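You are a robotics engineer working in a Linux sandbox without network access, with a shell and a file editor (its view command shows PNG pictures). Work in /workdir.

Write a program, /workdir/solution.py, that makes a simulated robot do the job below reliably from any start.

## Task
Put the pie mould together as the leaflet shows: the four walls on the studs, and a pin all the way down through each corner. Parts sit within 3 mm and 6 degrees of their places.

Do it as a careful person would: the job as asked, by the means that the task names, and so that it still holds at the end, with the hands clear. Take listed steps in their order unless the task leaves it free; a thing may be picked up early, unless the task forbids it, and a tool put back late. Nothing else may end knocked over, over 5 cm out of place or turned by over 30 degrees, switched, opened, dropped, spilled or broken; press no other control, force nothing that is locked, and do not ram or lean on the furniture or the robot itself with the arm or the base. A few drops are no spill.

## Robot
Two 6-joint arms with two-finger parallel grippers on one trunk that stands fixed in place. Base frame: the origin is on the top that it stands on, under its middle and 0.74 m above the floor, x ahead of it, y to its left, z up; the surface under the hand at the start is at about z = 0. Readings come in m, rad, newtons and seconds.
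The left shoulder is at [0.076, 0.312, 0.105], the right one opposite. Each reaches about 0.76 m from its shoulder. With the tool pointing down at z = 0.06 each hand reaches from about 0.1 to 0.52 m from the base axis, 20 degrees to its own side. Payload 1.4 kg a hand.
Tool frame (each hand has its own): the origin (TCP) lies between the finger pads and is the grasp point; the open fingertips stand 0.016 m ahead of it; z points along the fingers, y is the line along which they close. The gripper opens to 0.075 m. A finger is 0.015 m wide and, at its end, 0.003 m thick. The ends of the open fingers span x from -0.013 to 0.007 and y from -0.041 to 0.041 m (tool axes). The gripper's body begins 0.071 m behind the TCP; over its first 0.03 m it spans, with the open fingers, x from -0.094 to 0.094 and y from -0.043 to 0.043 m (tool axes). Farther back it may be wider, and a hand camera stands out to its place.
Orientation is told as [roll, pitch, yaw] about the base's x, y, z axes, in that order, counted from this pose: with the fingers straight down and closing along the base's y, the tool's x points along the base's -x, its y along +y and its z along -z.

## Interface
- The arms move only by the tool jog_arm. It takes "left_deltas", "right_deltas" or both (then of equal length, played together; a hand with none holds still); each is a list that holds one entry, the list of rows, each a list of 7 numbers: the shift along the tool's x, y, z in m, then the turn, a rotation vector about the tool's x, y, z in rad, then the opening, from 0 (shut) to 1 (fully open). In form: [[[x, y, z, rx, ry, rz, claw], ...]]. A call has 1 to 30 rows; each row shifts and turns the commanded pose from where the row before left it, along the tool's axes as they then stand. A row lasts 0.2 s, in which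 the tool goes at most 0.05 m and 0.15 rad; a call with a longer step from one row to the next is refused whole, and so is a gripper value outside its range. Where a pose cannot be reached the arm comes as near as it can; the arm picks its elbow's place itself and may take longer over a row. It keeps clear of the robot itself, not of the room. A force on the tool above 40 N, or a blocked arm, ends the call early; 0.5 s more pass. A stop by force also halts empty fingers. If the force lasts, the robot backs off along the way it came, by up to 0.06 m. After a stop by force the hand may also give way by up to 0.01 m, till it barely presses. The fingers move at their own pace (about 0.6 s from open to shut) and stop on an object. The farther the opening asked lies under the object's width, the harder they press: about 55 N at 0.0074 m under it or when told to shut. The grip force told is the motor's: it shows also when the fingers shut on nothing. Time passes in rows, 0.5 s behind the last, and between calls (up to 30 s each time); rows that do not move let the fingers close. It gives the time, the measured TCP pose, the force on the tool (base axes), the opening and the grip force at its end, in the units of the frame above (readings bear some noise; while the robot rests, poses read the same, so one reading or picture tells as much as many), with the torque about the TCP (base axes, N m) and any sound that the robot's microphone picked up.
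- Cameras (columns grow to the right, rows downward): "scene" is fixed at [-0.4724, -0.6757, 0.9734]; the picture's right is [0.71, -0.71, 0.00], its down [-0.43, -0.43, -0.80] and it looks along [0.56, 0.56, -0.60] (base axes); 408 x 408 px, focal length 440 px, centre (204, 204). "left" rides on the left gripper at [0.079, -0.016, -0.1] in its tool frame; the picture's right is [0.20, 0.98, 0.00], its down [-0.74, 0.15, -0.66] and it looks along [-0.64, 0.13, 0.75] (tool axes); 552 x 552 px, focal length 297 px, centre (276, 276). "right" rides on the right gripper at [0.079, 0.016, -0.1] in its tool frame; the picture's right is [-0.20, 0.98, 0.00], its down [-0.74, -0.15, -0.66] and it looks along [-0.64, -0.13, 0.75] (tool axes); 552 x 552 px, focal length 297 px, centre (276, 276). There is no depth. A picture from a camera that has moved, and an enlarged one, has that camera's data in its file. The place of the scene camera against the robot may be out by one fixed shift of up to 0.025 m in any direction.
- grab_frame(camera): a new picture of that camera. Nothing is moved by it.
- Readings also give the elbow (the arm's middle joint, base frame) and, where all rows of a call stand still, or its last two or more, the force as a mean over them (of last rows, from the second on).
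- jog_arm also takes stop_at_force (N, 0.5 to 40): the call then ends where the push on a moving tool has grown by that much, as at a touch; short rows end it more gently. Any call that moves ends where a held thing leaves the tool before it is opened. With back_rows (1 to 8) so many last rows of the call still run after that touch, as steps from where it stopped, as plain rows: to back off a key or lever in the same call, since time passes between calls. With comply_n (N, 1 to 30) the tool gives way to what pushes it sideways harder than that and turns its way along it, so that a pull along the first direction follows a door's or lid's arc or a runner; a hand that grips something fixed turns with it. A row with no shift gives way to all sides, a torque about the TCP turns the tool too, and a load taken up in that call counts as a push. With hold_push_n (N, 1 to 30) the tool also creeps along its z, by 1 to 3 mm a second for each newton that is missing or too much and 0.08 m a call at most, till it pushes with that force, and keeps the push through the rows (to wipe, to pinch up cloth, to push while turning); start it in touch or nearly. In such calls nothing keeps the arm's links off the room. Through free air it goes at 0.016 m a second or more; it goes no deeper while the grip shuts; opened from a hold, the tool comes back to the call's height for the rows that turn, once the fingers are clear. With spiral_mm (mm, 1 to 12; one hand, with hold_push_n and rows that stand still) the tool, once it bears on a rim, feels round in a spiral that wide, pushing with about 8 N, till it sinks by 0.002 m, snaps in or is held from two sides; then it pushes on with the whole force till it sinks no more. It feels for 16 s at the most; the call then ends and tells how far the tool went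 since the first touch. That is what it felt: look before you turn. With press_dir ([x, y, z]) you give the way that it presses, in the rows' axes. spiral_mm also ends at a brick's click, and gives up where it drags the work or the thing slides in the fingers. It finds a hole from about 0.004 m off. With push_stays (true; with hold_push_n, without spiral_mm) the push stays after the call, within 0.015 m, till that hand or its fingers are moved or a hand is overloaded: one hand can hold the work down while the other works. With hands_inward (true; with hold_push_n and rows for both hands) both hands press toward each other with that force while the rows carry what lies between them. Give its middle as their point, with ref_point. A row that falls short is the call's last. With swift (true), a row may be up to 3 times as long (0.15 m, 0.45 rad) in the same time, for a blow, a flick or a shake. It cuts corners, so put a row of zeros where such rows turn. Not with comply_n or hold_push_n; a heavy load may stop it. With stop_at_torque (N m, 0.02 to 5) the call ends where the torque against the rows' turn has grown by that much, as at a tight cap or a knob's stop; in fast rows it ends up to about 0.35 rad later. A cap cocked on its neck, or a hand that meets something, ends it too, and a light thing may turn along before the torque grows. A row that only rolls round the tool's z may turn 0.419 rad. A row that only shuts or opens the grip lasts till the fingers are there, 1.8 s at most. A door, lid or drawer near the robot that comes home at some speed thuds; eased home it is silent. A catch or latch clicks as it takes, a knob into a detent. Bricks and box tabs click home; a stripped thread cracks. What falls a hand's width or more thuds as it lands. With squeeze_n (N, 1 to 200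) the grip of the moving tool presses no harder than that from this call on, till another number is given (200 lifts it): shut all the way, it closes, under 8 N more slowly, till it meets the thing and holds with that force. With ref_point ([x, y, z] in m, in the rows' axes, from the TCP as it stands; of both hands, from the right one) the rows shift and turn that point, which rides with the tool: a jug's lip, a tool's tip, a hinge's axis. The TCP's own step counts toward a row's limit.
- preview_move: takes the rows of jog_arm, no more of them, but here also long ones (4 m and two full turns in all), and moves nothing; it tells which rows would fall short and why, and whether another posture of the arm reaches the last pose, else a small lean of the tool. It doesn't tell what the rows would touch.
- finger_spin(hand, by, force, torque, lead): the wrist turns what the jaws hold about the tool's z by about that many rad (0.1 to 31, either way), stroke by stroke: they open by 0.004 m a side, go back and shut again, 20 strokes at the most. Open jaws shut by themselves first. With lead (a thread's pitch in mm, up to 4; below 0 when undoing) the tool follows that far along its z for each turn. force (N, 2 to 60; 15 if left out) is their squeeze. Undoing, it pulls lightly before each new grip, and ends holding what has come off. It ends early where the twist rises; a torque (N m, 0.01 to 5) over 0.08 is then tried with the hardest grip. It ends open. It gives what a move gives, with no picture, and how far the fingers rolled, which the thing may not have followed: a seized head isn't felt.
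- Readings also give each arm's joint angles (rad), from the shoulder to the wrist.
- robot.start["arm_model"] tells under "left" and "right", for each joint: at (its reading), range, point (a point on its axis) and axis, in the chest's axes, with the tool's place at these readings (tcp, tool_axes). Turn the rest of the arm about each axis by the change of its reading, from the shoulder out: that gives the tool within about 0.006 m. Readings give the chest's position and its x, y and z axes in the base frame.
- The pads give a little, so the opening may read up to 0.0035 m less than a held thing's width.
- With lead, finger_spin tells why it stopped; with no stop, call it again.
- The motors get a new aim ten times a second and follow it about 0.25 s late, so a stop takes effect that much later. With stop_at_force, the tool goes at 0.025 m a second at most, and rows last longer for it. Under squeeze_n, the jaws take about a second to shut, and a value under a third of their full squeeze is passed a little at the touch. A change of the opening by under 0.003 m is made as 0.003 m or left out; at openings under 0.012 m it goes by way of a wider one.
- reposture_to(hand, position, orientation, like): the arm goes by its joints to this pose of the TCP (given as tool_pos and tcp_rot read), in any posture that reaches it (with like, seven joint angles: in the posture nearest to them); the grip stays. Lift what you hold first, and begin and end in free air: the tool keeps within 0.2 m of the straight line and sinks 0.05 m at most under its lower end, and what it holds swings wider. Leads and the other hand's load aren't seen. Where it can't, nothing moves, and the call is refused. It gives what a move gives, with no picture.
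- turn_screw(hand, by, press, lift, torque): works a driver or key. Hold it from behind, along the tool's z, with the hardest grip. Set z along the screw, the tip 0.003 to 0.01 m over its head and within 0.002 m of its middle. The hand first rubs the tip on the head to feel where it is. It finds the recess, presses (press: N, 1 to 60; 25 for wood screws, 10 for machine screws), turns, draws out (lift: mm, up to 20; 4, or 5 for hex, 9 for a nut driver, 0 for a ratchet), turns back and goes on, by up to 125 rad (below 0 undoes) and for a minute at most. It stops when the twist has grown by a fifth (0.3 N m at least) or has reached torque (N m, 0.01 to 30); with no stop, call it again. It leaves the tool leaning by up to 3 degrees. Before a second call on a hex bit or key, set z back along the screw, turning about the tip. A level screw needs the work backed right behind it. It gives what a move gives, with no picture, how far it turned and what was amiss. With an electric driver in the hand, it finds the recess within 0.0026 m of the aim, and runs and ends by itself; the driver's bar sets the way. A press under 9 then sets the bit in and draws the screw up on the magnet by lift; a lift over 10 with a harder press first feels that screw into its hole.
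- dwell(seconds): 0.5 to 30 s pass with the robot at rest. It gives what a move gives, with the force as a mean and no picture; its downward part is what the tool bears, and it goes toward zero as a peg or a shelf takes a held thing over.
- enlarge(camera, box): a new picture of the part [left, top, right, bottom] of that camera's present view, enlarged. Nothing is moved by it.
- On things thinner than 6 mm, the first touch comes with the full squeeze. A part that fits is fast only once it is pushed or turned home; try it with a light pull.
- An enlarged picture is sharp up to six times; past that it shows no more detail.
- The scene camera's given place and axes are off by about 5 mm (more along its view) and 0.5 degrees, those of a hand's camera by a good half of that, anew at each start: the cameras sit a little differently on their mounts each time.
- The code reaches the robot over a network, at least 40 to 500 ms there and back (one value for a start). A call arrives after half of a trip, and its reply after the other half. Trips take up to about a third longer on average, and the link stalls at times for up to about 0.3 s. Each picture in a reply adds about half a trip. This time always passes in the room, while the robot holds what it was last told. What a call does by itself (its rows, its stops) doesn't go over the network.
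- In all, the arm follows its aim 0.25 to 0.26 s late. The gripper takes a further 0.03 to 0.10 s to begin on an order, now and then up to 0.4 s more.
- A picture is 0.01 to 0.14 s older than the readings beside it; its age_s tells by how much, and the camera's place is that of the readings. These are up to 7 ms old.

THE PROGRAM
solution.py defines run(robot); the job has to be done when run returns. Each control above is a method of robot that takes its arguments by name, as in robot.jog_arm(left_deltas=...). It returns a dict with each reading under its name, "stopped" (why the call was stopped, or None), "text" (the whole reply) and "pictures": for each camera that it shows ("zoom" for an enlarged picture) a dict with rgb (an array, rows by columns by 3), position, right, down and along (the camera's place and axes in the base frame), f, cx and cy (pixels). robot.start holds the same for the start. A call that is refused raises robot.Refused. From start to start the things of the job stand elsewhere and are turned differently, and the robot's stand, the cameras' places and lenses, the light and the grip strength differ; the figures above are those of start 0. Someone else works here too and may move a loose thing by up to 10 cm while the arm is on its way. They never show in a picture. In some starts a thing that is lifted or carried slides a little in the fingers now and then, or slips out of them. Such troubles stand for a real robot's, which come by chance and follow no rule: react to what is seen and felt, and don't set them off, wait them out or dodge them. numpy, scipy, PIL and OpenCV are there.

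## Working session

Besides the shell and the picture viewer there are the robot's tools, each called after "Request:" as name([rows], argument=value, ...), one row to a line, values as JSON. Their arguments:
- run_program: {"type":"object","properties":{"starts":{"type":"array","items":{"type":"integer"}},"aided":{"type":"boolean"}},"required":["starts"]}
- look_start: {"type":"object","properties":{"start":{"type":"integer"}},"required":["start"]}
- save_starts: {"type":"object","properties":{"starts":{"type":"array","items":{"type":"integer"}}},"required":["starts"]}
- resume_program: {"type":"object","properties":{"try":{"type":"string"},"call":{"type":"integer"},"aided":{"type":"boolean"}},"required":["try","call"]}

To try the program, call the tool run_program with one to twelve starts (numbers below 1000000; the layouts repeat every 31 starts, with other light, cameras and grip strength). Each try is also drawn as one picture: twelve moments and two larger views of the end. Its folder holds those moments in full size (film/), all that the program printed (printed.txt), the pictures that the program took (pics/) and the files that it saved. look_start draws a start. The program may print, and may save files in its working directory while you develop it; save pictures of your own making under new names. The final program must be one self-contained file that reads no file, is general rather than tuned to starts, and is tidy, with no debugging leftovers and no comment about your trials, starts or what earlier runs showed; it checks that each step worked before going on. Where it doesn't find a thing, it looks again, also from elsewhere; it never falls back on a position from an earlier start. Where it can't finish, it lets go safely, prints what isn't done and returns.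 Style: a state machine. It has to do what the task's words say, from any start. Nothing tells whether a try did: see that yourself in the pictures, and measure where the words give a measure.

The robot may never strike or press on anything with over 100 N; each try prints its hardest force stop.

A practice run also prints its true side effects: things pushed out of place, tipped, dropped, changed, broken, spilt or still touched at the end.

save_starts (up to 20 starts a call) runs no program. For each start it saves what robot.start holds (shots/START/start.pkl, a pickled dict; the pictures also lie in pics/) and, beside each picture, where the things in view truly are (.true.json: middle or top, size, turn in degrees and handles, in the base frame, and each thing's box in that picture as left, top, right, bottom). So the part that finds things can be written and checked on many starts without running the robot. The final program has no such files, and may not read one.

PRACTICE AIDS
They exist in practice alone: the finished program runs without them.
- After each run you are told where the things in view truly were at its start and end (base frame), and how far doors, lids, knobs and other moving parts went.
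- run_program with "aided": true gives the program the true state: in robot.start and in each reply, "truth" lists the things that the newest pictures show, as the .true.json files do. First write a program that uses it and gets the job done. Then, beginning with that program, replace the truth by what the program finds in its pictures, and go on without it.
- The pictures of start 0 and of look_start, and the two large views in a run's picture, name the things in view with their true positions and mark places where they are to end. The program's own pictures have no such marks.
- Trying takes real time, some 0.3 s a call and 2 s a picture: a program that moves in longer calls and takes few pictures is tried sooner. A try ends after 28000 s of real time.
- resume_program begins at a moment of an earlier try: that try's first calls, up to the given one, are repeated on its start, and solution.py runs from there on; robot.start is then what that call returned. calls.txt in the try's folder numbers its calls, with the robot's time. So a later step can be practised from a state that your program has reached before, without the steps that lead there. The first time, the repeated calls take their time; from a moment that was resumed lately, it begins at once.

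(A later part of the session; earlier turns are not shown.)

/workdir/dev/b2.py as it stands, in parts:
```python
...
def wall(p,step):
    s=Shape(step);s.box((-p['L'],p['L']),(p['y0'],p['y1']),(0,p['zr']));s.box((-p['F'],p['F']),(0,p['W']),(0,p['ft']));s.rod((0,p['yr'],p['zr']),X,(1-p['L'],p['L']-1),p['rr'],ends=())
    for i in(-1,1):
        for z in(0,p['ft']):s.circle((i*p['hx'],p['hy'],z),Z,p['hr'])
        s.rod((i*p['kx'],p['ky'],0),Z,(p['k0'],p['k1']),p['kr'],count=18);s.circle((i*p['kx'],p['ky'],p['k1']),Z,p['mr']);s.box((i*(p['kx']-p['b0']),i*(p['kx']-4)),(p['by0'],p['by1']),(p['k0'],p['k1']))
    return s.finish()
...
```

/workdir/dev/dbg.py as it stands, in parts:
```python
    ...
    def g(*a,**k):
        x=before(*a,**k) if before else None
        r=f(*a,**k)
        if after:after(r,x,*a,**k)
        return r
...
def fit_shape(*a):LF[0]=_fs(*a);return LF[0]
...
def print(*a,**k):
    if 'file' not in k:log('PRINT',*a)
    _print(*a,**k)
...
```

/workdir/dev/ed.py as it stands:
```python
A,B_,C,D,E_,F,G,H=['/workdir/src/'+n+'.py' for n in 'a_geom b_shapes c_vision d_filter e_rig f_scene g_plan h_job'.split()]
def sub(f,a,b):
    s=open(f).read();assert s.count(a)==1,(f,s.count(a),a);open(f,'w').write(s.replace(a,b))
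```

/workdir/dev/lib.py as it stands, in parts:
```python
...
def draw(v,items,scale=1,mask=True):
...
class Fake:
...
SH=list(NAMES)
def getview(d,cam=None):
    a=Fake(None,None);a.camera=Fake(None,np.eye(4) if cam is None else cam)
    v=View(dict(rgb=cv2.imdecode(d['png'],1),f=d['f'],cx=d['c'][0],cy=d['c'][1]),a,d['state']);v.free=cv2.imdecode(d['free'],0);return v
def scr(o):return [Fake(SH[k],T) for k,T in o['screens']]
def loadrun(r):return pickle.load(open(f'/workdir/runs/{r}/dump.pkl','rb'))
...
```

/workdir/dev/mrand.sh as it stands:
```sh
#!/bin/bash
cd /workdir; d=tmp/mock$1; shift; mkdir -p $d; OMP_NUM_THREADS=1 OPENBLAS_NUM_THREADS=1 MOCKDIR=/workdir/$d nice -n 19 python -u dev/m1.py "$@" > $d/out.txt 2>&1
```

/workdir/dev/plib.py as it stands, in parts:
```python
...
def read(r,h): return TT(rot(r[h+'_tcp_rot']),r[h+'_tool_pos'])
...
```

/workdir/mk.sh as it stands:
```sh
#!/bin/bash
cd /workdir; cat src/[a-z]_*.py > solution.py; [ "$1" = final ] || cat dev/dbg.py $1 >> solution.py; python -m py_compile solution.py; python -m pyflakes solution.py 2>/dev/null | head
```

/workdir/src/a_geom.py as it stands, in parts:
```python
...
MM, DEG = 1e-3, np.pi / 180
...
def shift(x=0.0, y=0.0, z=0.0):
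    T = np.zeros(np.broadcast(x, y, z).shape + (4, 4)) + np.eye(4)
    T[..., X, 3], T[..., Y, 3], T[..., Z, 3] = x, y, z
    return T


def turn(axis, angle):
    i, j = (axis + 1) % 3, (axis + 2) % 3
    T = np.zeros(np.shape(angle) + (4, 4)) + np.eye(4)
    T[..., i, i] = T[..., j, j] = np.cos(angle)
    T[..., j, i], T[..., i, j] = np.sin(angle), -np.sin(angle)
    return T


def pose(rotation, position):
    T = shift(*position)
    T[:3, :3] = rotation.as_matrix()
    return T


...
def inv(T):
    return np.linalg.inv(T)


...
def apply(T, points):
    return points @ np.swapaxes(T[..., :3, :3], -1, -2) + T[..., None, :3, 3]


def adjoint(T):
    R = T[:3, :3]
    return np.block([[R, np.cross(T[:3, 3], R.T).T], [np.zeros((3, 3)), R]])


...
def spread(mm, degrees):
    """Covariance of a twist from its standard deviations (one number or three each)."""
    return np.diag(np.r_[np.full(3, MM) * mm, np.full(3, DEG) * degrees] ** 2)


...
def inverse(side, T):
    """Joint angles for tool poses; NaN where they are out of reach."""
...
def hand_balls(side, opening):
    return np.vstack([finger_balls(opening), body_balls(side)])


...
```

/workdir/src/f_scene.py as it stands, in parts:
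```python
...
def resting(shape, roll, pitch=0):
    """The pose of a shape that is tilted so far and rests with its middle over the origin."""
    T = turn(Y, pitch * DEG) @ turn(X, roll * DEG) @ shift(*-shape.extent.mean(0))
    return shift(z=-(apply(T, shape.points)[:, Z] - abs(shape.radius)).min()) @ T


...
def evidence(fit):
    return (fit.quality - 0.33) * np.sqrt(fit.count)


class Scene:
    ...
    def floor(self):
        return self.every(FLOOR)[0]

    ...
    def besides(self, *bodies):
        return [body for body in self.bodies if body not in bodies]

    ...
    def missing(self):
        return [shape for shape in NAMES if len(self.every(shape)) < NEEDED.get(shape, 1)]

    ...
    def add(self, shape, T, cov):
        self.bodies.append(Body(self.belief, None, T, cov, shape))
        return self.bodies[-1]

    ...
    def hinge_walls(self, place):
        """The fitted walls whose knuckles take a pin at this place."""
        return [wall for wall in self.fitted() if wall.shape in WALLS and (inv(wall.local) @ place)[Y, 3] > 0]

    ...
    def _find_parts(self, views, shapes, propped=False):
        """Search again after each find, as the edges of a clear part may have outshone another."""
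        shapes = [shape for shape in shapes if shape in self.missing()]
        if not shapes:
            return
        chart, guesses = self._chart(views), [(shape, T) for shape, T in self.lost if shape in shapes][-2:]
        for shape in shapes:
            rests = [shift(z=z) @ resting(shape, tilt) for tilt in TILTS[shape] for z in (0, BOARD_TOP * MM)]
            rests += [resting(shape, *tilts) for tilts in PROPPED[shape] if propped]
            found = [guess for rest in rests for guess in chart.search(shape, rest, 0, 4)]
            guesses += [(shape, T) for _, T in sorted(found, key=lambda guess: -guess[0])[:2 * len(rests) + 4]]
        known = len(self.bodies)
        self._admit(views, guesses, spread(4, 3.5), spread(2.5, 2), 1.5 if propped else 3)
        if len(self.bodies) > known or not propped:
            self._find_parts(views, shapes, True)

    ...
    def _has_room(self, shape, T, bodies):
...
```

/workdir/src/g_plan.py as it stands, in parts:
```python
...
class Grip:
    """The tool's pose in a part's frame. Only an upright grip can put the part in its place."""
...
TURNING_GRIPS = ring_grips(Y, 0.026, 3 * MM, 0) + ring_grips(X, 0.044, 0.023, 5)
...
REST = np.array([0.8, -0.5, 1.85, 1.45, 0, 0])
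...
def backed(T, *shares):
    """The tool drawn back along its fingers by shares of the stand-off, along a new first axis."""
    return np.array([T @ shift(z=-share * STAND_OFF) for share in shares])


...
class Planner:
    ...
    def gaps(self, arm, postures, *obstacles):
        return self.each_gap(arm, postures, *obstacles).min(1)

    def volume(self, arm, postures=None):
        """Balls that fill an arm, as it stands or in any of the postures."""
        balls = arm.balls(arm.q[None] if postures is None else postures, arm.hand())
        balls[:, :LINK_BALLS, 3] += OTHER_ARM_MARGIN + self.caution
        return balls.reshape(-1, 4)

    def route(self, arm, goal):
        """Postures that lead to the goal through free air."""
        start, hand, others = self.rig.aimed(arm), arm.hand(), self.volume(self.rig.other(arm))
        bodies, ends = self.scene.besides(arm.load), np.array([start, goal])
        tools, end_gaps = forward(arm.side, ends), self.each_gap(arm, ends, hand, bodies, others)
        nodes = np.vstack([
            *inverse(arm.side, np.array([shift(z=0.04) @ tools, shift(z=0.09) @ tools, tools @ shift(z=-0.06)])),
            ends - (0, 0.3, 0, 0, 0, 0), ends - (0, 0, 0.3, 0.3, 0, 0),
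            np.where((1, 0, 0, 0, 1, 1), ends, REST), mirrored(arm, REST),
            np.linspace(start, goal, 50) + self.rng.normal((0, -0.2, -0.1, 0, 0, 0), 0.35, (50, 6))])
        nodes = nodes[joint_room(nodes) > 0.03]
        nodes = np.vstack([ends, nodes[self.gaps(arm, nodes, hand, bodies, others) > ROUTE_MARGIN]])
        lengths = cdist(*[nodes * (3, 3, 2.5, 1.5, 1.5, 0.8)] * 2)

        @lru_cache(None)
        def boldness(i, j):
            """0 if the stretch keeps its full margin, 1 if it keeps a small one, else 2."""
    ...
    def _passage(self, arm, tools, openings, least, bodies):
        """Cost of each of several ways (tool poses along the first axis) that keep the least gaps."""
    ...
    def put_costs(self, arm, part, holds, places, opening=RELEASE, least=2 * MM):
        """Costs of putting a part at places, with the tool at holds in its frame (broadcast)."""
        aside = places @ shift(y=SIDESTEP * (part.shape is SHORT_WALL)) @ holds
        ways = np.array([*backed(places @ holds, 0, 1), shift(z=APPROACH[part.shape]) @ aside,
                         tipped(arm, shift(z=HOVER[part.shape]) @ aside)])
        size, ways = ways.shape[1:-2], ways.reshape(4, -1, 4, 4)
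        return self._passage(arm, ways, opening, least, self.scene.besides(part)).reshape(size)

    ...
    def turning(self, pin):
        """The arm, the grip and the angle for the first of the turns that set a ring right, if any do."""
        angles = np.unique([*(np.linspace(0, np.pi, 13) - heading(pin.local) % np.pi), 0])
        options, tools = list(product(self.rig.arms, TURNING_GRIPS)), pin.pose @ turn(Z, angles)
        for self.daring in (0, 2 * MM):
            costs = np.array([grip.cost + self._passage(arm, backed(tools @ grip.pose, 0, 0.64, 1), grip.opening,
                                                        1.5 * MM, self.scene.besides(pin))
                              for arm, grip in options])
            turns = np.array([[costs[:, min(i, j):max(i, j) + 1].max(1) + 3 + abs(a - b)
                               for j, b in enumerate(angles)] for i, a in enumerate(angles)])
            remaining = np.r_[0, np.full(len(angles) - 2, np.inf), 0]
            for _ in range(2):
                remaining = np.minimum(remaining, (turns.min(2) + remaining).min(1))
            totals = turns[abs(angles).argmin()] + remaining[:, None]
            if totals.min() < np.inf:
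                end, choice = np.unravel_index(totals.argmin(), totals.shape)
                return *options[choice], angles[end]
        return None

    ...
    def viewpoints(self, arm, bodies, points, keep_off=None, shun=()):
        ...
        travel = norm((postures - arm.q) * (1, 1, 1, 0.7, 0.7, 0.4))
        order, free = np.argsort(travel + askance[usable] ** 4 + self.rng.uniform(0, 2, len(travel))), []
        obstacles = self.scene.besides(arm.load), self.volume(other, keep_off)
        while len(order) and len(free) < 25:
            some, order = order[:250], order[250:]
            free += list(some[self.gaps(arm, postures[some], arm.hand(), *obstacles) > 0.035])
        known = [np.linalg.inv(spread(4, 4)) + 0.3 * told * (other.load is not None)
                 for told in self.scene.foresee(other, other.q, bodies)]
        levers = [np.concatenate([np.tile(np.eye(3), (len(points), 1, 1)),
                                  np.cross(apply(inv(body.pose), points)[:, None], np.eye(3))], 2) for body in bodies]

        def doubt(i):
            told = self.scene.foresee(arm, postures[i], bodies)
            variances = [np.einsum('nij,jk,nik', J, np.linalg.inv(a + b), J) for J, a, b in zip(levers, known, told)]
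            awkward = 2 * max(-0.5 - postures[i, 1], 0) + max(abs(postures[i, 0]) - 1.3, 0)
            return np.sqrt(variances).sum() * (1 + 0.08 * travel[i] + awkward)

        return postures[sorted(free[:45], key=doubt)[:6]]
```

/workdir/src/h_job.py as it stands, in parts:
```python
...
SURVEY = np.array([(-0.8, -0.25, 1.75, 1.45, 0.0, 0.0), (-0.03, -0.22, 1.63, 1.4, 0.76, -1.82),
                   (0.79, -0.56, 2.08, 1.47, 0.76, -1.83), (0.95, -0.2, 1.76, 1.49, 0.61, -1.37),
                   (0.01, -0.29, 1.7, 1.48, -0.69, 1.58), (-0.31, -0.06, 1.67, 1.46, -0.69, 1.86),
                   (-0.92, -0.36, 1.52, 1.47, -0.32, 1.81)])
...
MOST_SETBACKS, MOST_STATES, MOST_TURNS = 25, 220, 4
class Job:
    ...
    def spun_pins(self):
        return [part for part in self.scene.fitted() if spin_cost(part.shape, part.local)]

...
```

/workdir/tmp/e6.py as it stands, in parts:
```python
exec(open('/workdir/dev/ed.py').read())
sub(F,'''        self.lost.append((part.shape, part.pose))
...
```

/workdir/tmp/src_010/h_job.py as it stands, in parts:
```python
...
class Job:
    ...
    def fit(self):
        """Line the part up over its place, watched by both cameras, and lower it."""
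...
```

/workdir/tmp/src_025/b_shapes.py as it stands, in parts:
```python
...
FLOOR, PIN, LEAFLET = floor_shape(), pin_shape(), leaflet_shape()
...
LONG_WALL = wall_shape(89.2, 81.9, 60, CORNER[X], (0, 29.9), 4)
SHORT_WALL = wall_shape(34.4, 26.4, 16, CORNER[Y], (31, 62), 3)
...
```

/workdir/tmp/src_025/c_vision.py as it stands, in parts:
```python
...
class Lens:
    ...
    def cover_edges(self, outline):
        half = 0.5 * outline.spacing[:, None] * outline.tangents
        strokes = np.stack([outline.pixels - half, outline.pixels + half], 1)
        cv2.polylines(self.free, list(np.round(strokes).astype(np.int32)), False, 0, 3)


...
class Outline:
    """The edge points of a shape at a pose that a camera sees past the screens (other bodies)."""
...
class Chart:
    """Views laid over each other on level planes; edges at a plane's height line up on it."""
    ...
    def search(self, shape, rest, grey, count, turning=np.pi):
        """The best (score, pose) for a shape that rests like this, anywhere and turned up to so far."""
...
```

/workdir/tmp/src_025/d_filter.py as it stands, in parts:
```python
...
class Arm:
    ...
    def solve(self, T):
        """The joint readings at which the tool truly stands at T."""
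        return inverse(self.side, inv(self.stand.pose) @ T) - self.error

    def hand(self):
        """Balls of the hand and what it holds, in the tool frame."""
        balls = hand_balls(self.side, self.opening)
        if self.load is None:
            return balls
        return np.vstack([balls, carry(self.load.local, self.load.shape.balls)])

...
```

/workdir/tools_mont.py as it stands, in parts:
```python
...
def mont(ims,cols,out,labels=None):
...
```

```bash
cd /workdir; cat > dev/lean.py <<'EOF'
exec(open('/workdir/dev/lib.py').read())
rng=np.random.default_rng(0)
r,first,cx,cy,sh=sys.argv[1:6];sh={'s':SHORT_WALL,'l':LONG_WALL,'p':PIN}[sh]
D=loadrun(r);first=int(first);V=[];fl=None
for d in D[first:first+14]:
    if d['obs']:
        V.append(getview(d,d['obs'][-1]['cam']))
        for o in d['obs']:
            if o['shape']==0:fl=o
F=fl['prior'];B=scr(fl)+[Fake(FLOOR,F)]+[Fake(SH[k],F@T) for k,T in fl['fitted']][:0]
for v in V:
    for b in B:
        if b.shape is not LEAFLET:v.cover_edges(Outline(v,b.shape,b.pose,[o for o in B if o is not b]))
c=np.array([float(cx),float(cy)]);t0=time.time();ch=Chart(V,c-.13,c+.13);found=[]
for roll,pitch,z in rng.uniform((-110,-20,0),(110,20,.03),(int(sys.argv[6]),3)):
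    found+=[(s,T,(roll,pitch,z)) for s,T in ch.search(sh,shift(z=z)@resting(sh,roll,pitch),0,1)]
print('search',time.time()-t0);found.sort(key=lambda g:-g[0]);res=[]
for s,T,p in found[:20]:
    f=fit_shape(V,sh,T,spread(5,7),B,rng);res.append(f);print('%.3f'%s,np.round(p,2),'q%.2f n%d e%.1f'%(f.quality,f.count,evidence(f)),apply(f.pose,sh.corners).mean(0).round(3),Rotation.from_matrix(f.pose[:3,:3]).as_euler('xyz',degrees=True).round())
print(time.time()-t0);f=max(res,key=evidence)
mont([draw(v,[(sh,f.pose,(0,255,0),B)],1,False) for v in sorted(V,key=lambda v:-len(Outline(v,sh,f.pose,B).weight))[:4]],2,'/workdir/tmp/a.png',list('abcd'))
EOF
python dev/lean.py 030_start101 70 0.22 0.17 s 200
```

```text
search 28.329406023025513
0.324 [-67.31  17.8    0.  ] q0.23 n844 e-2.8 [0.315 0.07  0.029] [-70.  19. -87.]
0.324 [-66.11  17.68   0.01] q0.22 n877 e-3.4 [0.314 0.105 0.037] [-71.  16. -87.]
0.305 [-25.78   2.63   0.03] q0.16 n917 e-5.1 [0.094 0.119 0.062] [-29.   4. -93.]
0.299 [-66.99  18.87   0.02] q0.24 n1028 e-2.9 [0.312 0.079 0.039] [-78.  17. -86.]
0.295 [-69.75  18.52   0.02] q0.23 n1018 e-3.2 [0.312 0.081 0.042] [-78.  14. -87.]
0.281 [108.88  -7.36   0.01] q0.20 n809 e-3.7 [0.314 0.054 0.029] [106.  -8. -92.]
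0.281 [-107.81   -5.4     0.  ] q0.25 n701 e-2.1 [0.317 0.052 0.017] [-105.   -2.   90.]
0.279 [-71.01  -4.48   0.  ] q0.11 n946 e-6.7 [0.098 0.134 0.021] [-85.  -2.  89.]
0.276 [-22.71 -11.91   0.03] q0.14 n848 e-5.4 [0.095 0.137 0.063] [-29. -11. -83.]
0.275 [-28.86   3.03   0.02] q0.17 n841 e-4.7 [0.089 0.145 0.053] [-28.   3. -92.]
0.273 [58.5  16.61  0.  ] q0.17 n1033 e-5.0 [0.317 0.12  0.031] [ 67.  16. -77.]
0.273 [108.69  11.25   0.01] q0.10 n1108 e-7.7 [0.105 0.138 0.04 ] [108.   6.  95.]
0.270 [70.92 -0.8   0.01] q0.33 n1061 e0.1 [0.316 0.095 0.022] [75.  3. 90.]
0.269 [-68.75   6.9    0.01] q0.13 n981 e-6.4 [0.1   0.14  0.026] [-81.  10.  98.]
0.268 [60.73 13.23  0.01] q0.18 n1014 e-4.8 [0.317 0.119 0.034] [ 67.  12. -79.]
0.266 [68.14  2.42  0.01] q0.29 n893 e-1.3 [0.316 0.073 0.021] [71.  7. 88.]
0.265 [-30.29  -3.3    0.02] q0.16 n843 e-4.9 [0.088 0.139 0.051] [-28.  -5. -87.]
0.265 [43.15 -6.88  0.01] q0.18 n926 e-4.7 [0.322 0.091 0.034] [ 45.  -8. -68.]
0.265 [-23.28  19.68   0.03] q0.12 n834 e-6.2 [0.238 0.206 0.067] [ -22.   17. -154.]
0.264 [55.67 -2.43  0.02] q0.15 n1019 e-5.6 [0.317 0.114 0.037] [ 60.  -0. -77.]
41.18908667564392
```

```bash
cd /workdir; awk 'length>110 {print FILENAME":"FNR": "length": "$0}' src/*.py
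```

```text
src/c_vision.py:253: 111:         weights = np.where(np.arange(len(points)) < len(keep), 1 / len(keep), grey / (len(points) - len(keep)))
src/f_scene.py:272: 111:             guesses = [(PIN, T) for hole in holes for T in hole @ spins if self._has_room(PIN, T, self.bodies)]
src/f_scene.py:285: 111:             guesses += [(shape, T) for _, T in sorted(found, key=lambda guess: -guess[0])[:2 * len(rests) + 4]]
src/f_scene.py:310: 114:             if shape in self.missing() and evidence(fit) > least and self._has_room(shape, fit.pose, self.bodies):
src/g_plan.py:62: 111:         grips.append(Grip(T @ shift(2.5 * MM, 0, -8.5 * MM), opening, cost + abs(lean) / 45 + 0.5 * (lean > 0),
src/g_plan.py:219: 113:             *inverse(arm.side, np.array([shift(z=0.04) @ tools, shift(z=0.09) @ tools, tools @ shift(z=-0.06)])),
src/g_plan.py:327: 113:             costs = np.array([grip.cost + self._passage(arm, backed(tools @ grip.pose, 0, 0.64, 1), grip.opening,
src/g_plan.py:368: 119:                 theirs, taking = taker.solve(backed(places[i] @ grip.pose, 0, 1)), hand_balls(taker.side, grip.opening)
src/g_plan.py:439: 118:                                   np.cross(apply(inv(body.pose), points)[:, None], np.eye(3))], 2) for body in bodies]
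src/g_plan.py:443: 117:             variances = [np.einsum('nij,jk,nik', J, np.linalg.inv(a + b), J) for J, a, b in zip(levers, known, told)]
src/h_job.py:54: 114:         for q in SURVEY + (REST - SURVEY) * self.scene.rng.uniform(0, 0.25 * min(self.searches, 1), SURVEY.shape):
src/h_job.py:68: 116:             return self.turn_ring if any(self.turns[pin] < MOST_TURNS for pin in self.spun_pins()) else self.inspect
src/h_job.py:155: 112:         if self.planner.put_costs(arm, part, inv(part.local), floor.pose @ self.place, least=-2 * MM) == np.inf:
src/h_job.py:325: 118:             walls = [wall for wall in self.scene.hinge_walls(self.place) if wall.shape is SHORT_WALL or height < 0.03]
src/h_job.py:361: 111:         if may_yield and self.planner.gaps(arm, goal[None], arm.hand(), [], self.planner.volume(other)) < 0.03:
```

```bash
cd /workdir; cat > tmp/e7.py <<'EOF'
exec(open('/workdir/dev/ed.py').read())
sub(C,'''        weights = np.where(np.arange(len(points)) < len(keep), 1 / len(keep), grey / (len(points) - len(keep)))
''','''        weights = np.full(len(points), grey / (len(points) - len(keep)))
        weights[:len(keep)] = 1 / len(keep)
''')
sub(F,'''            guesses = [(PIN, T) for hole in holes for T in hole @ spins if self._has_room(PIN, T, self.bodies)]
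''','''            guesses = [(PIN, T) for hole in holes for T in hole @ spins
                       if self._has_room(PIN, T, self.bodies)]
''')
sub(F,'''            found = [guess for rest in rests for guess in chart.search(shape, rest, 0, 4)]
            guesses += [(shape, T) for _, T in sorted(found, key=lambda guess: -guess[0])[:2 * len(rests) + 4]]
''','''            found = [guess for rest in rests for guess in chart.search(shape, rest, 0, 4)]
            found.sort(key=lambda guess: -guess[0])
            guesses += [(shape, T) for _, T in found[:2 * len(rests) + 4]]
''')
sub(F,'''            if shape in self.missing() and evidence(fit) > least and self._has_room(shape, fit.pose, self.bodies):
''','''            wanted = shape in self.missing() and evidence(fit) > least
            if wanted and self._has_room(shape, fit.pose, self.bodies):
''')
sub(G,'''        grips.append(Grip(T @ shift(2.5 * MM, 0, -8.5 * MM), opening, cost + abs(lean) / 45 + 0.5 * (lean > 0),
                          upright=True, width=width))
''','''        T, awkward = T @ shift(2.5 * MM, 0, -8.5 * MM), abs(lean) / 45 + 0.5 * (lean > 0)
        grips.append(Grip(T, opening, cost + awkward, upright=True, width=width))
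''')
sub(G,'''        nodes = np.vstack([
            *inverse(arm.side, np.array([shift(z=0.04) @ tools, shift(z=0.09) @ tools, tools @ shift(z=-0.06)])),
            ends - (0, 0.3, 0, 0, 0, 0), ends - (0, 0, 0.3, 0.3, 0, 0),
''','''        raised = np.vstack([shift(z=0.04) @ tools, shift(z=0.09) @ tools, tools @ shift(z=-0.06)])
        nodes = np.vstack([
            inverse(arm.side, raised), ends - (0, 0.3, 0, 0, 0, 0), ends - (0, 0, 0.3, 0.3, 0, 0),
''')
sub(G,'''        options, tools = list(product(self.rig.arms, TURNING_GRIPS)), pin.pose @ turn(Z, angles)
        for self.daring in (0, 2 * MM):
            costs = np.array([grip.cost + self._passage(arm, backed(tools @ grip.pose, 0, 0.64, 1), grip.opening,
                                                        1.5 * MM, self.scene.besides(pin))
                              for arm, grip in options])
''','''        options, bodies = list(product(self.rig.arms, TURNING_GRIPS)), self.scene.besides(pin)
        ways = {grip: backed(pin.pose @ turn(Z, angles) @ grip.pose, 0, 0.64, 1) for grip in TURNING_GRIPS}
        for self.daring in (0, 2 * MM):
            costs = np.array([grip.cost + self._passage(arm, ways[grip], grip.opening, 1.5 * MM, bodies)
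                              for arm, grip in options])
''')
sub(G,'''                theirs, taking = taker.solve(backed(places[i] @ grip.pose, 0, 1)), hand_balls(taker.side, grip.opening)
''','''                theirs = taker.solve(backed(places[i] @ grip.pose, 0, 1))
                taking = hand_balls(taker.side, grip.opening)
''')
sub(G,'''        levers = [np.concatenate([np.tile(np.eye(3), (len(points), 1, 1)),
                                  np.cross(apply(inv(body.pose), points)[:, None], np.eye(3))], 2) for body in bodies]
''','''        levers = [adjoint(shift(*-point))[:3] for body in bodies for point in apply(inv(body.pose), points)]
        levers = np.reshape(levers, (len(bodies), len(points), 3, 6))
''')
sub(G,'''            variances = [np.einsum('nij,jk,nik', J, np.linalg.inv(a + b), J) for J, a, b in zip(levers, known, told)]
''','''            variances = np.einsum('bnij,bjk,bnik->b', levers, np.linalg.inv(np.add(known, told)), levers)
''')
sub(H,'''        for q in SURVEY + (REST - SURVEY) * self.scene.rng.uniform(0, 0.25 * min(self.searches, 1), SURVEY.shape):
''','''        shares = self.scene.rng.uniform(0, 0.25 * min(self.searches, 1), SURVEY.shape)
        for q in SURVEY + shares * (REST - SURVEY):
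''')
sub(H,'''            return self.turn_ring if any(self.turns[pin] < MOST_TURNS for pin in self.spun_pins()) else self.inspect
''','''            turnable = any(self.turns[pin] < MOST_TURNS for pin in self.spun_pins())
            return self.turn_ring if turnable else self.inspect
''')
sub(H,'''        if self.planner.put_costs(arm, part, inv(part.local), floor.pose @ self.place, least=-2 * MM) == np.inf:
''','''        cost = self.planner.put_costs(arm, part, inv(part.local), floor.pose @ self.place, least=-2 * MM)
        if cost == np.inf:
''')
sub(H,'''            walls = [wall for wall in self.scene.hinge_walls(self.place) if wall.shape is SHORT_WALL or height < 0.03]
''','''            walls = [wall for wall in self.scene.hinge_walls(self.place)
                     if wall.shape is SHORT_WALL or height < 0.03]
''')
sub(H,'''        if may_yield and self.planner.gaps(arm, goal[None], arm.hand(), [], self.planner.volume(other)) < 0.03:
''','''        apart = self.planner.gaps(arm, goal[None], arm.hand(), [], self.planner.volume(other))
        if may_yield and apart < 0.03:
''')
EOF
python tmp/e7.py; ./mk.sh; python - <<'EOF'
exec(open('/workdir/dev/lib.py').read())
p=np.array([.1,.2,.3])
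print(np.concatenate([np.eye(3),np.cross(p[None],np.eye(3))],1));print(adjoint(shift(*-p))[:3]); w=np.array([1,2,3.]);print(np.cross(w,p),adjoint(shift(*-p))[:3]@np.r_[0,0,0,w])
EOF
awk 'length>110 {print FILENAME":"FNR": "length": "$0}' src/*.py; dev/mrand.sh A 2; cat tmp/mockA/out.txt
```

```text
[[ 1.   0.   0.   0.   0.3 -0.2]
 [ 0.   1.   0.  -0.3  0.   0.1]
 [ 0.   0.   1.   0.2 -0.1  0. ]]
[[ 1.   0.   0.   0.   0.3 -0.2]
 [ 0.   1.   0.  -0.3  0.   0.1]
 [ 0.   0.   1.   0.2 -0.1  0. ]]
[-0.  0.  0.] [-0.  0.  0.]
The pie mould is put together.
2 sim 447 cpu 130 pics 100
```

Request:
run_program(starts=[164,165,166,167,169,170,171,172,174,175])

```text
start 164: the program ran to its end; ended at 1217 s after 402 calls; force stops 0; side effects: none; picture: runs/031_start164/film.png
truly, at the start (base frame, m): mould floor middle [0.341, 0.126, 0.009], turned 10.0 degrees; long mould wall middle [0.355, 0.395, 0.043], turned 81.0 degrees; short mould wall middle [0.312, 0.203, 0.014], turned 172.0 degrees; mould pin middle [0.276, 0.414, 0.051], turned -93.0 degrees; mould pin middle [0.238, 0.466, 0.051], turned -93.0 degrees; long mould wall middle [0.197, -0.143, 0.043], turned -137.0 degrees; short mould wall middle [0.35, -0.122, 0.022], turned -168.0 degrees; dark mould parts board middle [0.322, -0.249, 0.021], turned -79.0 degrees; pale mould parts board middle [0.313, 0.375, 0.021], turned -93.0 degrees; mould leaflet middle [0.647, 0.387, 0.133], turned -94.0 degrees; press leaflet middle [0.135, -0.319, -0.179], turned 180.0 degrees
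truly, at the end (base frame, m): mould floor middle [0.341, 0.126, 0.009], turned 10.0 degrees; long mould wall middle [0.333, 0.171, 0.037], turned -170.0 degrees; short mould wall middle [0.439, 0.145, 0.037], turned 100.0 degrees; mould pin middle [0.43, 0.187, 0.053], turned -170.0 degrees; mould pin middle [0.236, 0.152, 0.053], turned -170.0 degrees; long mould wall middle [0.349, 0.082, 0.037], turned 10.0 degrees; short mould wall middle [0.242, 0.109, 0.037], turned -80.0 degrees; mould pin middle [0.252, 0.067, 0.053], turned 10.0 degrees; mould pin middle [0.446, 0.102, 0.053], turned 10.0 degrees; pale mould parts board middle [0.313, 0.375, 0.021], turned -93.0 degrees; dark mould parts board middle [0.322, -0.249, 0.021], turned -79.0 degrees; press leaflet middle [0.135, -0.319, -0.179], turned 180.0 degrees
truly, parts that move: blue gift box right inner wall turns from 90 (shut) to 0 (open) degrees: 0 at the start, 0 to 0 on the way, 0 at the end; blue gift box right outer wall turns from 90 (shut) to 0 (open) degrees: -0 at the start, -0 to -0 on the way, -0 at the end; blue gift box right front ear turns from 90 (shut) to 0 (open) degrees: -0 at the start, -0 to -0 on the way, -0 at the end
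The pie mould is put together.

start 165: the program ran to its end; ended at 1252 s after 425 calls; force stops 0; side effects: none; picture: runs/031_start165/film.png
truly, at the start (base frame, m): mould floor middle [0.362, -0.016, 0.009], turned -2.0 degrees; long mould wall middle [0.237, 0.425, 0.038], turned -163.0 degrees; short mould wall middle [0.22, 0.138, 0.043], turned -13.0 degrees; mould pin middle [0.267, 0.3, 0.051], turned -89.0 degrees; long mould wall middle [0.158, -0.219, 0.01], turned 89.0 degrees; short mould wall middle [0.334, -0.235, 0.043], turned 120.0 degrees; mould pin middle [0.319, -0.378, 0.051], turned -83.0 degrees; mould pin middle [0.285, -0.432, 0.051], turned -83.0 degrees; dark mould parts board middle [0.354, -0.339, 0.021], turned -83.0 degrees; pale mould parts board middle [0.308, 0.265, 0.021], turned -89.0 degrees; mould leaflet middle [0.595, 0.28, 0.133], turned -92.0 degrees
truly, at the end (base frame, m): mould floor middle [0.362, -0.016, 0.009], turned -2.0 degrees; long mould wall middle [0.364, 0.029, 0.037], turned 178.0 degrees; short mould wall middle [0.262, -0.013, 0.037], turned -92.0 degrees; mould pin middle [0.262, -0.056, 0.053], turned 179.0 degrees; mould pin middle [0.265, 0.031, 0.053], turned 179.0 degrees; long mould wall middle [0.36, -0.06, 0.037], turned -2.0 degrees; short mould wall middle [0.461, -0.018, 0.037], turned 88.0 degrees; mould pin middle [0.461, 0.025, 0.053], turned -2.0 degrees; mould pin middle [0.459, -0.061, 0.053], turned -2.0 degrees; dark mould parts board middle [0.354, -0.339, 0.021], turned -83.0 degrees; pale mould parts board middle [0.308, 0.265, 0.021], turned -89.0 degrees
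Setback in line_up: stopped in row 4 (left hand): the held thing left the tool; the commanded pose is now the measured one.
Setback in recover: the long wall is not where it was.
Setback in fetch: the long wall has moved.
Setback in hand_over: stopped in row 18 (right hand): the held thing left the tool; the commanded pose is now the measured one.
Setback in recover: the long wall is not where it was.
The pie mould is put together.

start 166: the program did not end by itself; ended at 31 s after 23 calls; force stops 0; side effects: none; picture: runs/031_start166/film.png
truly, at the start (base frame, m): mould floor middle [0.344, -0.045, 0.009], turned 160.0 degrees; long mould wall middle [0.417, 0.329, 0.043], turned 90.0 degrees; short mould wall middle [0.243, 0.253, 0.043], turned -172.0 degrees; mould pin middle [0.269, 0.303, 0.051], turned -92.0 degrees; mould pin middle [0.231, 0.355, 0.051], turned -92.0 degrees; long mould wall middle [0.361, -0.367, 0.043], turned -113.0 degrees; short mould wall middle [0.252, -0.24, 0.043], turned -17.0 degrees; mould pin middle [0.265, -0.363, 0.051], turned -113.0 degrees; mould pin middle [0.208, -0.393, 0.051], turned -113.0 degrees; pale mould parts board middle [0.308, 0.265, 0.021], turned -92.0 degrees; dark mould parts board middle [0.315, -0.347, 0.021], turned -113.0 degrees; mould leaflet middle [0.626, 0.266, 0.133], turned -85.0 degrees
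truly, at the end (base frame, m): mould floor middle [0.344, -0.045, 0.009], turned 160.0 degrees; long mould wall middle [0.417, 0.329, 0.043], turned 90.0 degrees; short mould wall middle [0.243, 0.253, 0.043], turned -172.0 degrees; mould pin middle [0.269, 0.303, 0.051], turned -92.0 degrees; mould pin middle [0.231, 0.355, 0.051], turned -92.0 degrees; long mould wall middle [0.361, -0.367, 0.043], turned -113.0 degrees; short mould wall middle [0.252, -0.24, 0.043], turned -17.0 degrees; mould pin middle [0.265, -0.363, 0.051], turned -113.0 degrees; mould pin middle [0.208, -0.393, 0.051], turned -113.0 degrees; dark mould parts board middle [0.315, -0.347, 0.021], turned -113.0 degrees; pale mould parts board middle [0.308, 0.265, 0.021], turned -92.0 degrees

start 167: the program ran to its end; ended at 1002 s after 336 calls; force stops 0; side effects: none; picture: runs/031_start167/film.png
truly, at the start (base frame, m): mould floor middle [0.312, -0.123, 0.009], turned 178.0 degrees; long mould wall middle [0.331, 0.287, 0.043], turned 109.0 degrees; short mould wall middle [0.427, 0.189, 0.043], turned 110.0 degrees; mould pin middle [0.27, 0.259, 0.051], turned -88.0 degrees; mould pin middle [0.228, 0.308, 0.051], turned -88.0 degrees; long mould wall middle [0.368, -0.387, 0.043], turned -99.0 degrees; short mould wall middle [0.173, -0.428, 0.043], turned 102.0 degrees; pale mould parts board middle [0.311, 0.224, 0.021], turned -88.0 degrees; dark mould parts board middle [0.318, -0.378, 0.021], turned -99.0 degrees; mould leaflet middle [0.619, 0.254, 0.133], turned -101.0 degrees; blue gift box right outer wall middle [0.43, 0.345, -0.31], turned to -0.0 degrees (shut 90.0, open 0.0); blue gift box right inner wall middle [0.361, 0.345,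 -0.31], turned to 0.0 degrees (shut 90.0, open 0.0); blue gift box right front ear middle [0.44, 0.432, -0.31], turned to -0.0 degrees (shut 90.0, open 0.0)
truly, at the end (base frame, m): mould floor middle [0.312, -0.123, 0.009], turned 178.0 degrees; long mould wall middle [0.314, -0.079, 0.037], turned 178.0 degrees; short mould wall middle [0.412, -0.127, 0.037], turned 88.0 degrees; mould pin middle [0.412, -0.084, 0.053], turned 178.0 degrees; mould pin middle [0.215, -0.078, 0.053], turned 178.0 degrees; long mould wall middle [0.31, -0.168, 0.037], turned -2.0 degrees; short mould wall middle [0.212, -0.121, 0.037], turned -91.0 degrees; mould pin middle [0.409, -0.169, 0.053], turned -1.0 degrees; mould pin middle [0.212, -0.164, 0.053], turned -1.0 degrees; dark mould parts board middle [0.318, -0.378, 0.021], turned -99.0 degrees; pale mould parts board middle [0.311, 0.225, 0.021], turned -88.0 degrees; press leaflet middle [0.135, -0.469, -0.179], turned 180.0 degrees
truly, parts that move: blue gift box right outer wall turns from 90 (shut) to 0 (open) degrees: -0 at the start, -0 to -0 on the way, -0 at the end; blue gift box right inner wall turns from 90 (shut) to 0 (open) degrees: 0 at the start, 0 to 0 on the way, 0 at the end; blue gift box right front ear turns from 90 (shut) to 0 (open) degrees: -0 at the start, -0 to -0 on the way, -0 at the end
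Setback in fetch: the fingers missed the pin.
Setback in fetch: the fingers missed the pin.
The pie mould is put together.

start 169: the program ran to its end; ended at 920 s after 287 calls; force stops 0; side effects: none; picture: runs/031_start169/film.png
truly, at the start (base frame, m): mould floor middle [0.203, -0.04, 0.009], turned -87.0 degrees; long mould wall middle [0.308, 0.272, 0.022], turned 82.0 degrees; short mould wall middle [0.246, 0.169, 0.043], turned 122.0 degrees; mould pin middle [0.269, 0.31, 0.051], turned -90.0 degrees; mould pin middle [0.229, 0.36, 0.051], turned -90.0 degrees; long mould wall middle [0.39, -0.209, 0.043], turned -111.0 degrees; short mould wall middle [0.27, -0.217, 0.043], turned -169.0 degrees; mould pin middle [0.3, -0.354, 0.051], turned -98.0 degrees; dark mould parts board middle [0.344, -0.326, 0.021], turned -98.0 degrees; pale mould parts board middle [0.31, 0.275, 0.021], turned -90.0 degrees; mould leaflet middle [0.587, 0.315, 0.133], turned -88.0 degrees
truly, at the end (base frame, m): mould floor middle [0.203, -0.04, 0.009], turned -87.0 degrees; long mould wall middle [0.248, -0.039, 0.037], turned 93.0 degrees; short mould wall middle [0.208, -0.14, 0.037], turned 3.0 degrees; mould pin middle [0.241, 0.059, 0.053], turned -87.0 degrees; mould pin middle [0.155, 0.056, 0.053], turned 94.0 degrees; long mould wall middle [0.158, -0.043, 0.037], turned -87.0 degrees; short mould wall middle [0.198, 0.06, 0.037], turned -178.0 degrees; mould pin middle [0.164, -0.14, 0.053], turned 92.0 degrees; mould pin middle [0.251, -0.137, 0.053], turned 93.0 degrees; dark mould parts board middle [0.344, -0.326, 0.021], turned -98.0 degrees; pale mould parts board middle [0.31, 0.275, 0.021], turned -90.0 degrees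; press leaflet middle [0.135, -0.419, -0.179], turned 180.0 degrees; mould leaflet middle [0.587, 0.315, 0.133], turned -88.0 degrees
The pie mould is put together.

start 170: the program ran to its end; ended at 935 s after 313 calls; force stops 0; side effects: none; picture: runs/031_start170/film.png
truly, at the start (base frame, m): mould floor middle [0.333, 0.06, 0.009], turned -8.0 degrees; long mould wall middle [0.27, 0.545, 0.031], turned 7.0 degrees; short mould wall middle [0.226, 0.355, 0.043], turned 100.0 degrees; mould pin middle [0.28, 0.406, 0.051], turned -93.0 degrees; mould pin middle [0.242, 0.458, 0.051], turned -93.0 degrees; long mould wall middle [0.454, -0.087, 0.043], turned -161.0 degrees; short mould wall middle [0.221, -0.098, 0.043], turned -58.0 degrees; mould pin middle [0.301, -0.216, 0.051], turned -94.0 degrees; mould pin middle [0.257, -0.263, 0.051], turned -94.0 degrees; dark mould parts board middle [0.343, -0.185, 0.021], turned -94.0 degrees; pale mould parts board middle [0.318, 0.368, 0.021], turned -93.0 degrees; mould leaflet middle [0.596, 0.363, 0.133], turned -89.0 degrees
truly, at the end (base frame, m): mould floor middle [0.333, 0.06, 0.009], turned -8.0 degrees; long mould wall middle [0.327, 0.016, 0.037], turned -8.0 degrees; short mould wall middle [0.432, 0.047, 0.037], turned 82.0 degrees; mould pin middle [0.23, 0.03, 0.053], turned 172.0 degrees; mould pin middle [0.24, 0.116, 0.053], turned 173.0 degrees; long mould wall middle [0.338, 0.104, 0.037], turned 172.0 degrees; short mould wall middle [0.233, 0.073, 0.037], turned -97.0 degrees; mould pin middle [0.425, 0.004, 0.053], turned -8.0 degrees; mould pin middle [0.437, 0.089, 0.053], turned -8.0 degrees; pale mould parts board middle [0.318, 0.368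, 0.021], turned -93.0 degrees; dark mould parts board middle [0.343, -0.185, 0.021], turned -94.0 degrees; mould leaflet middle [0.596, 0.363, 0.133], turned -89.0 degrees
truly, parts that move: blue gift box right front ear turns from 90 (shut) to 0 (open) degrees: -0 at the start, -0 to -0 on the way, -0 at the end
The pie mould is put together.

start 171: the program did not end by itself; ended at 38 s after 23 calls; force stops 0; side effects: none; picture: runs/031_start171/film.png
truly, at the start (base frame, m): mould floor middle [0.255, 0.042, 0.009], turned -83.0 degrees; long mould wall middle [0.308, 0.448, 0.043], turned -78.0 degrees; short mould wall middle [0.408, 0.203, 0.043], turned 22.0 degrees; long mould wall middle [0.459, -0.192, 0.043], turned -63.0 degrees; short mould wall middle [0.227, -0.238, 0.043], turned 92.0 degrees; dark mould parts board middle [0.331, -0.279, 0.021], turned -86.0 degrees; pale mould parts board middle [0.292, 0.323, 0.021], turned -89.0 degrees; mould leaflet middle [0.647, 0.327, 0.133], turned -80.0 degrees
truly, at the end (base frame, m): mould floor middle [0.255, 0.042, 0.009], turned -83.0 degrees; long mould wall middle [0.308, 0.448, 0.043], turned -78.0 degrees; short mould wall middle [0.408, 0.203, 0.043], turned 22.0 degrees; long mould wall middle [0.459, -0.192, 0.043], turned -63.0 degrees; short mould wall middle [0.227, -0.238, 0.043], turned 92.0 degrees; mould pin middle [0.293, -0.315, 0.051], turned -86.0 degrees; mould pin middle [0.257, -0.368, 0.051], turned -86.0 degrees; pale mould parts board middle [0.292, 0.323, 0.021], turned -89.0 degrees; dark mould parts board middle [0.331, -0.279, 0.021], turned -86.0 degrees

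start 172: the program ran to its end; ended at 943 s after 326 calls; force stops 0; side effects: none; picture: runs/031_start172/film.png
truly, at the start (base frame, m): mould floor middle [0.338, 0.178, 0.009], turned -173.0 degrees; long mould wall middle [0.218, 0.641, 0.031], turned 7.0 degrees; short mould wall middle [0.38, 0.439, 0.043], turned -95.0 degrees; long mould wall middle [0.175, -0.076, 0.043], turned 14.0 degrees; short mould wall middle [0.441, -0.122, 0.043], turned 7.0 degrees; dark mould parts board middle [0.32, -0.134, 0.021], turned -85.0 degrees; pale mould parts board middle [0.301, 0.478, 0.021], turned -92.0 degrees; mould leaflet middle [0.596, 0.522, 0.133], turned -94.0 degrees
truly, at the end (base frame, m): mould floor middle [0.338, 0.178, 0.009], turned -173.0 degrees; long mould wall middle [0.343, 0.133, 0.037], turned 7.0 degrees; short mould wall middle [0.437, 0.189, 0.037], turned 97.0 degrees; mould pin middle [0.234, 0.208, 0.053], turned -173.0 degrees; mould pin middle [0.245, 0.122, 0.053], turned -173.0 degrees; long mould wall middle [0.332, 0.222, 0.037], turned -173.0 degrees; short mould wall middle [0.238, 0.165, 0.037], turned -83.0 degrees; mould pin middle [0.441, 0.147, 0.053], turned 7.0 degrees; mould pin middle [0.43, 0.232, 0.053], turned 6.0 degrees; pale mould parts board middle [0.301, 0.478, 0.021], turned -92.0 degrees; dark mould parts board middle [0.32, -0.133, 0.021], turned -86.0 degrees; mould leaflet middle [0.596, 0.522, 0.133], turned -94.0 degrees
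The pie mould is put together.

start 174: the program did not end by itself; ended at 33 s after 23 calls; force stops 0; side effects: none; picture: runs/031_start174/film.png
truly, at the start (base frame, m): mould floor middle [0.29, 0.023, 0.009], turned -172.0 degrees; long mould wall middle [0.422, 0.328, 0.043], turned 110.0 degrees; short mould wall middle [0.202, 0.168, 0.038], turned -90.0 degrees; long mould wall middle [0.48, -0.192, 0.039], turned 80.0 degrees; short mould wall middle [0.36, -0.178, 0.043], turned -124.0 degrees; mould pin middle [0.29, -0.31, 0.051], turned -82.0 degrees; mould pin middle [0.257, -0.365, 0.051], turned -82.0 degrees; dark mould parts board middle [0.326, -0.272, 0.021], turned -82.0 degrees; pale mould parts board middle [0.31, 0.325, 0.021], turned -90.0 degrees; mould leaflet middle [0.648, 0.339, 0.133], turned -88.0 degrees; press leaflet middle [0.135, -0.369, -0.179], turned 180.0 degrees
truly, at the end (base frame, m): mould floor middle [0.29, 0.023, 0.009], turned -172.0 degrees; long mould wall middle [0.422, 0.328, 0.043], turned 110.0 degrees; short mould wall middle [0.202, 0.168, 0.038], turned -90.0 degrees; long mould wall middle [0.48, -0.192, 0.039], turned 80.0 degrees; short mould wall middle [0.36, -0.178, 0.043], turned -124.0 degrees; mould pin middle [0.29, -0.31, 0.051], turned -82.0 degrees; mould pin middle [0.257, -0.365, 0.051], turned -82.0 degrees; pale mould parts board middle [0.31, 0.325, 0.021], turned -90.0 degrees; dark mould parts board middle [0.326, -0.272, 0.021], turned -82.0 degrees; press leaflet middle [0.135, -0.369, -0.179], turned 180.0 degrees

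start 175: the program ran to its end; ended at 1009 s after 350 calls; force stops 0; side effects: none; picture: runs/031_start175/film.png
truly, at the start (base frame, m): mould floor middle [0.387, -0.081, 0.009], turned 179.0 degrees; long mould wall middle [0.368, 0.347, 0.043], turned 84.0 degrees; short mould wall middle [0.353, 0.152, 0.043], turned 156.0 degrees; mould pin middle [0.238, 0.369, 0.051], turned -96.0 degrees; long mould wall middle [0.368, -0.404, 0.043], turned -14.0 degrees; short mould wall middle [0.331, -0.262, 0.043], turned -112.0 degrees; dark mould parts board middle [0.322, -0.3, 0.021], turned -90.0 degrees; pale mould parts board middle [0.309, 0.276, 0.021], turned -96.0 degrees; mould leaflet middle [0.609, 0.307, 0.133], turned -95.0 degrees
truly, at the end (base frame, m): mould floor middle [0.387, -0.081, 0.009], turned 179.0 degrees; long mould wall middle [0.388, -0.036, 0.037], turned 180.0 degrees; short mould wall middle [0.488, -0.081, 0.037], turned 89.0 degrees; mould pin middle [0.29, -0.037, 0.053], turned 180.0 degrees; mould pin middle [0.487, -0.038, 0.053], turned 180.0 degrees; long mould wall middle [0.387, -0.125, 0.037], turned -1.0 degrees; short mould wall middle [0.287, -0.08, 0.037], turned -90.0 degrees; mould pin middle [0.289, -0.122, 0.053], turned 0.0 degrees; mould pin middle [0.486, -0.124, 0.053], turned -1.0 degrees; dark mould parts board middle [0.322, -0.3, 0.021], turned -90.0 degrees; pale mould parts board middle [0.309, 0.276, 0.021], turned -96.0 degrees; press leaflet middle [0.135, -0.419, -0.179], turned 180.0 degrees
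Setback in lower: the long wall does not sit on the studs.
The pie mould is put together.
```

```bash
cd /workdir; for s in 166 171 174; do echo == $s; ls -la --time-style=full-iso runs/031_start$s; cat runs/031_start$s/printed.txt | tail -20; tail -n 5 runs/031_start$s/log.txt; tail -n 3 runs/031_start$s/calls.txt | cut -c1-200; done; for s in 164 165 167 169 170 172 175; do ls -la --time-style=full-iso runs/031_start$s/log.txt; tail -n 1 runs/031_start$s/log.txt; done; free -m; nproc; cat /sys/fs/cgroup/memory.max /sys/fs/cgroup/memory.peak /sys/fs/cgroup/memory.events 2>&1; dmesg 2>&1 | tail
```

```text
== 166
total 1140
drwxr-xr-x   4 agent agent    4096 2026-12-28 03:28:06.071183429 +0000 .
drwxr-xr-x 111 agent agent    4096 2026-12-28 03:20:01.487163854 +0000 ..
-rw-r--r--   1 agent agent     440 1970-01-01 00:00:00.000000000 +0000 calls.txt
drwxr-xr-x   2 agent agent    4096 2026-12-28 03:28:05.835183419 +0000 film
-rw-r--r--   1 agent agent 1020722 1970-01-01 00:00:00.000000000 +0000 film.png
-rw-r--r--   1 agent agent      14 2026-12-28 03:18:43.955160722 +0000 log.txt
drwxr-xr-x   2 agent agent    4096 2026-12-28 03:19:53.357602454 +0000 pics
-rw-r--r--   1 agent agent       0 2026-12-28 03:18:36.630236232 +0000 printed.txt
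-rw-r--r--   1 agent agent  115788 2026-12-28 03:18:35.293499096 +0000 solution.py
   0.0 SURVEY
21 24.8 s grab_frame
22 25.1 s grab_frame
23 30.9 s jog_arm
== 171
total 1300
drwxr-xr-x   4 agent agent    4096 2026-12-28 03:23:30.759172307 +0000 .
drwxr-xr-x 111 agent agent    4096 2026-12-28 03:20:01.487163854 +0000 ..
-rw-r--r--   1 agent agent     442 1970-01-01 00:00:00.000000000 +0000 calls.txt
drwxr-xr-x   2 agent agent    4096 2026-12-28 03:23:30.355172291 +0000 film
-rw-r--r--   1 agent agent 1186611 1970-01-01 00:00:00.000000000 +0000 film.png
-rw-r--r--   1 agent agent      14 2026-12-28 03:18:44.463160742 +0000 log.txt
drwxr-xr-x   2 agent agent    4096 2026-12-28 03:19:50.571502788 +0000 pics
-rw-r--r--   1 agent agent       0 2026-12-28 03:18:37.356177971 +0000 printed.txt
-rw-r--r--   1 agent agent  115788 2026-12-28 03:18:35.956229051 +0000 solution.py
   0.0 SURVEY
21 30.6 s grab_frame
22 31.1 s grab_frame
23 37.3 s jog_arm
== 174
total 1312
drwxr-xr-x   4 agent agent    4096 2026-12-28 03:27:32.635182078 +0000 .
drwxr-xr-x 111 agent agent    4096 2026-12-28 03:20:01.487163854 +0000 ..
-rw-r--r--   1 agent agent     440 1970-01-01 00:00:00.000000000 +0000 calls.txt
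drwxr-xr-x   2 agent agent    4096 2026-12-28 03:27:32.351182066 +0000 film
-rw-r--r--   1 agent agent 1198730 1970-01-01 00:00:00.000000000 +0000 film.png
-rw-r--r--   1 agent agent      14 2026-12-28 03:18:44.383160739 +0000 log.txt
drwxr-xr-x   2 agent agent    4096 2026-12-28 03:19:50.392879222 +0000 pics
-rw-r--r--   1 agent agent       0 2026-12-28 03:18:36.911931598 +0000 printed.txt
-rw-r--r--   1 agent agent  115788 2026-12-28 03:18:35.424727542 +0000 solution.py
   0.0 SURVEY
21 26.5 s grab_frame
22 26.8 s grab_frame
23 32.6 s jog_arm
-rw-r--r-- 1 agent agent 39593 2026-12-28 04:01:46.191265032 +0000 runs/031_start164/log.txt
1216.8 cpu 275.913177537
-rw-r--r-- 1 agent agent 40296 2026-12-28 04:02:12.151266081 +0000 runs/031_start165/log.txt
1251.5 cpu 306.60309002
-rw-r--r-- 1 agent agent 33825 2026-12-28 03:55:03.675248772 +0000 runs/031_start167/log.txt
1002.0 cpu 226.893914342
-rw-r--r-- 1 agent agent 28066 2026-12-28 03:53:41.963245471 +0000 runs/031_start169/log.txt
 919.7 cpu 254.415110317
-rw-r--r-- 1 agent agent 32244 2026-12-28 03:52:05.719241584 +0000 runs/031_start170/log.txt
 935.3 cpu 185.19877864
-rw-r--r-- 1 agent agent 32654 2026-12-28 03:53:27.443244885 +0000 runs/031_start172/log.txt
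 943.0 cpu 180.83860652
-rw-r--r-- 1 agent agent 35730 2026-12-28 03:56:57.799253382 +0000 runs/031_start175/log.txt
1008.6 cpu 247.544527188
               total        used        free      shared  buff/cache   available
Mem:            3984         392        3222          13         605        3592
Swap:              0           0           0
2
cat: /sys/fs/cgroup/memory.max: No such file or directory
cat: /sys/fs/cgroup/memory.peak: No such file or directory
cat: /sys/fs/cgroup/memory.events: No such file or directory
bash: line 281: dmesg: command not found
```

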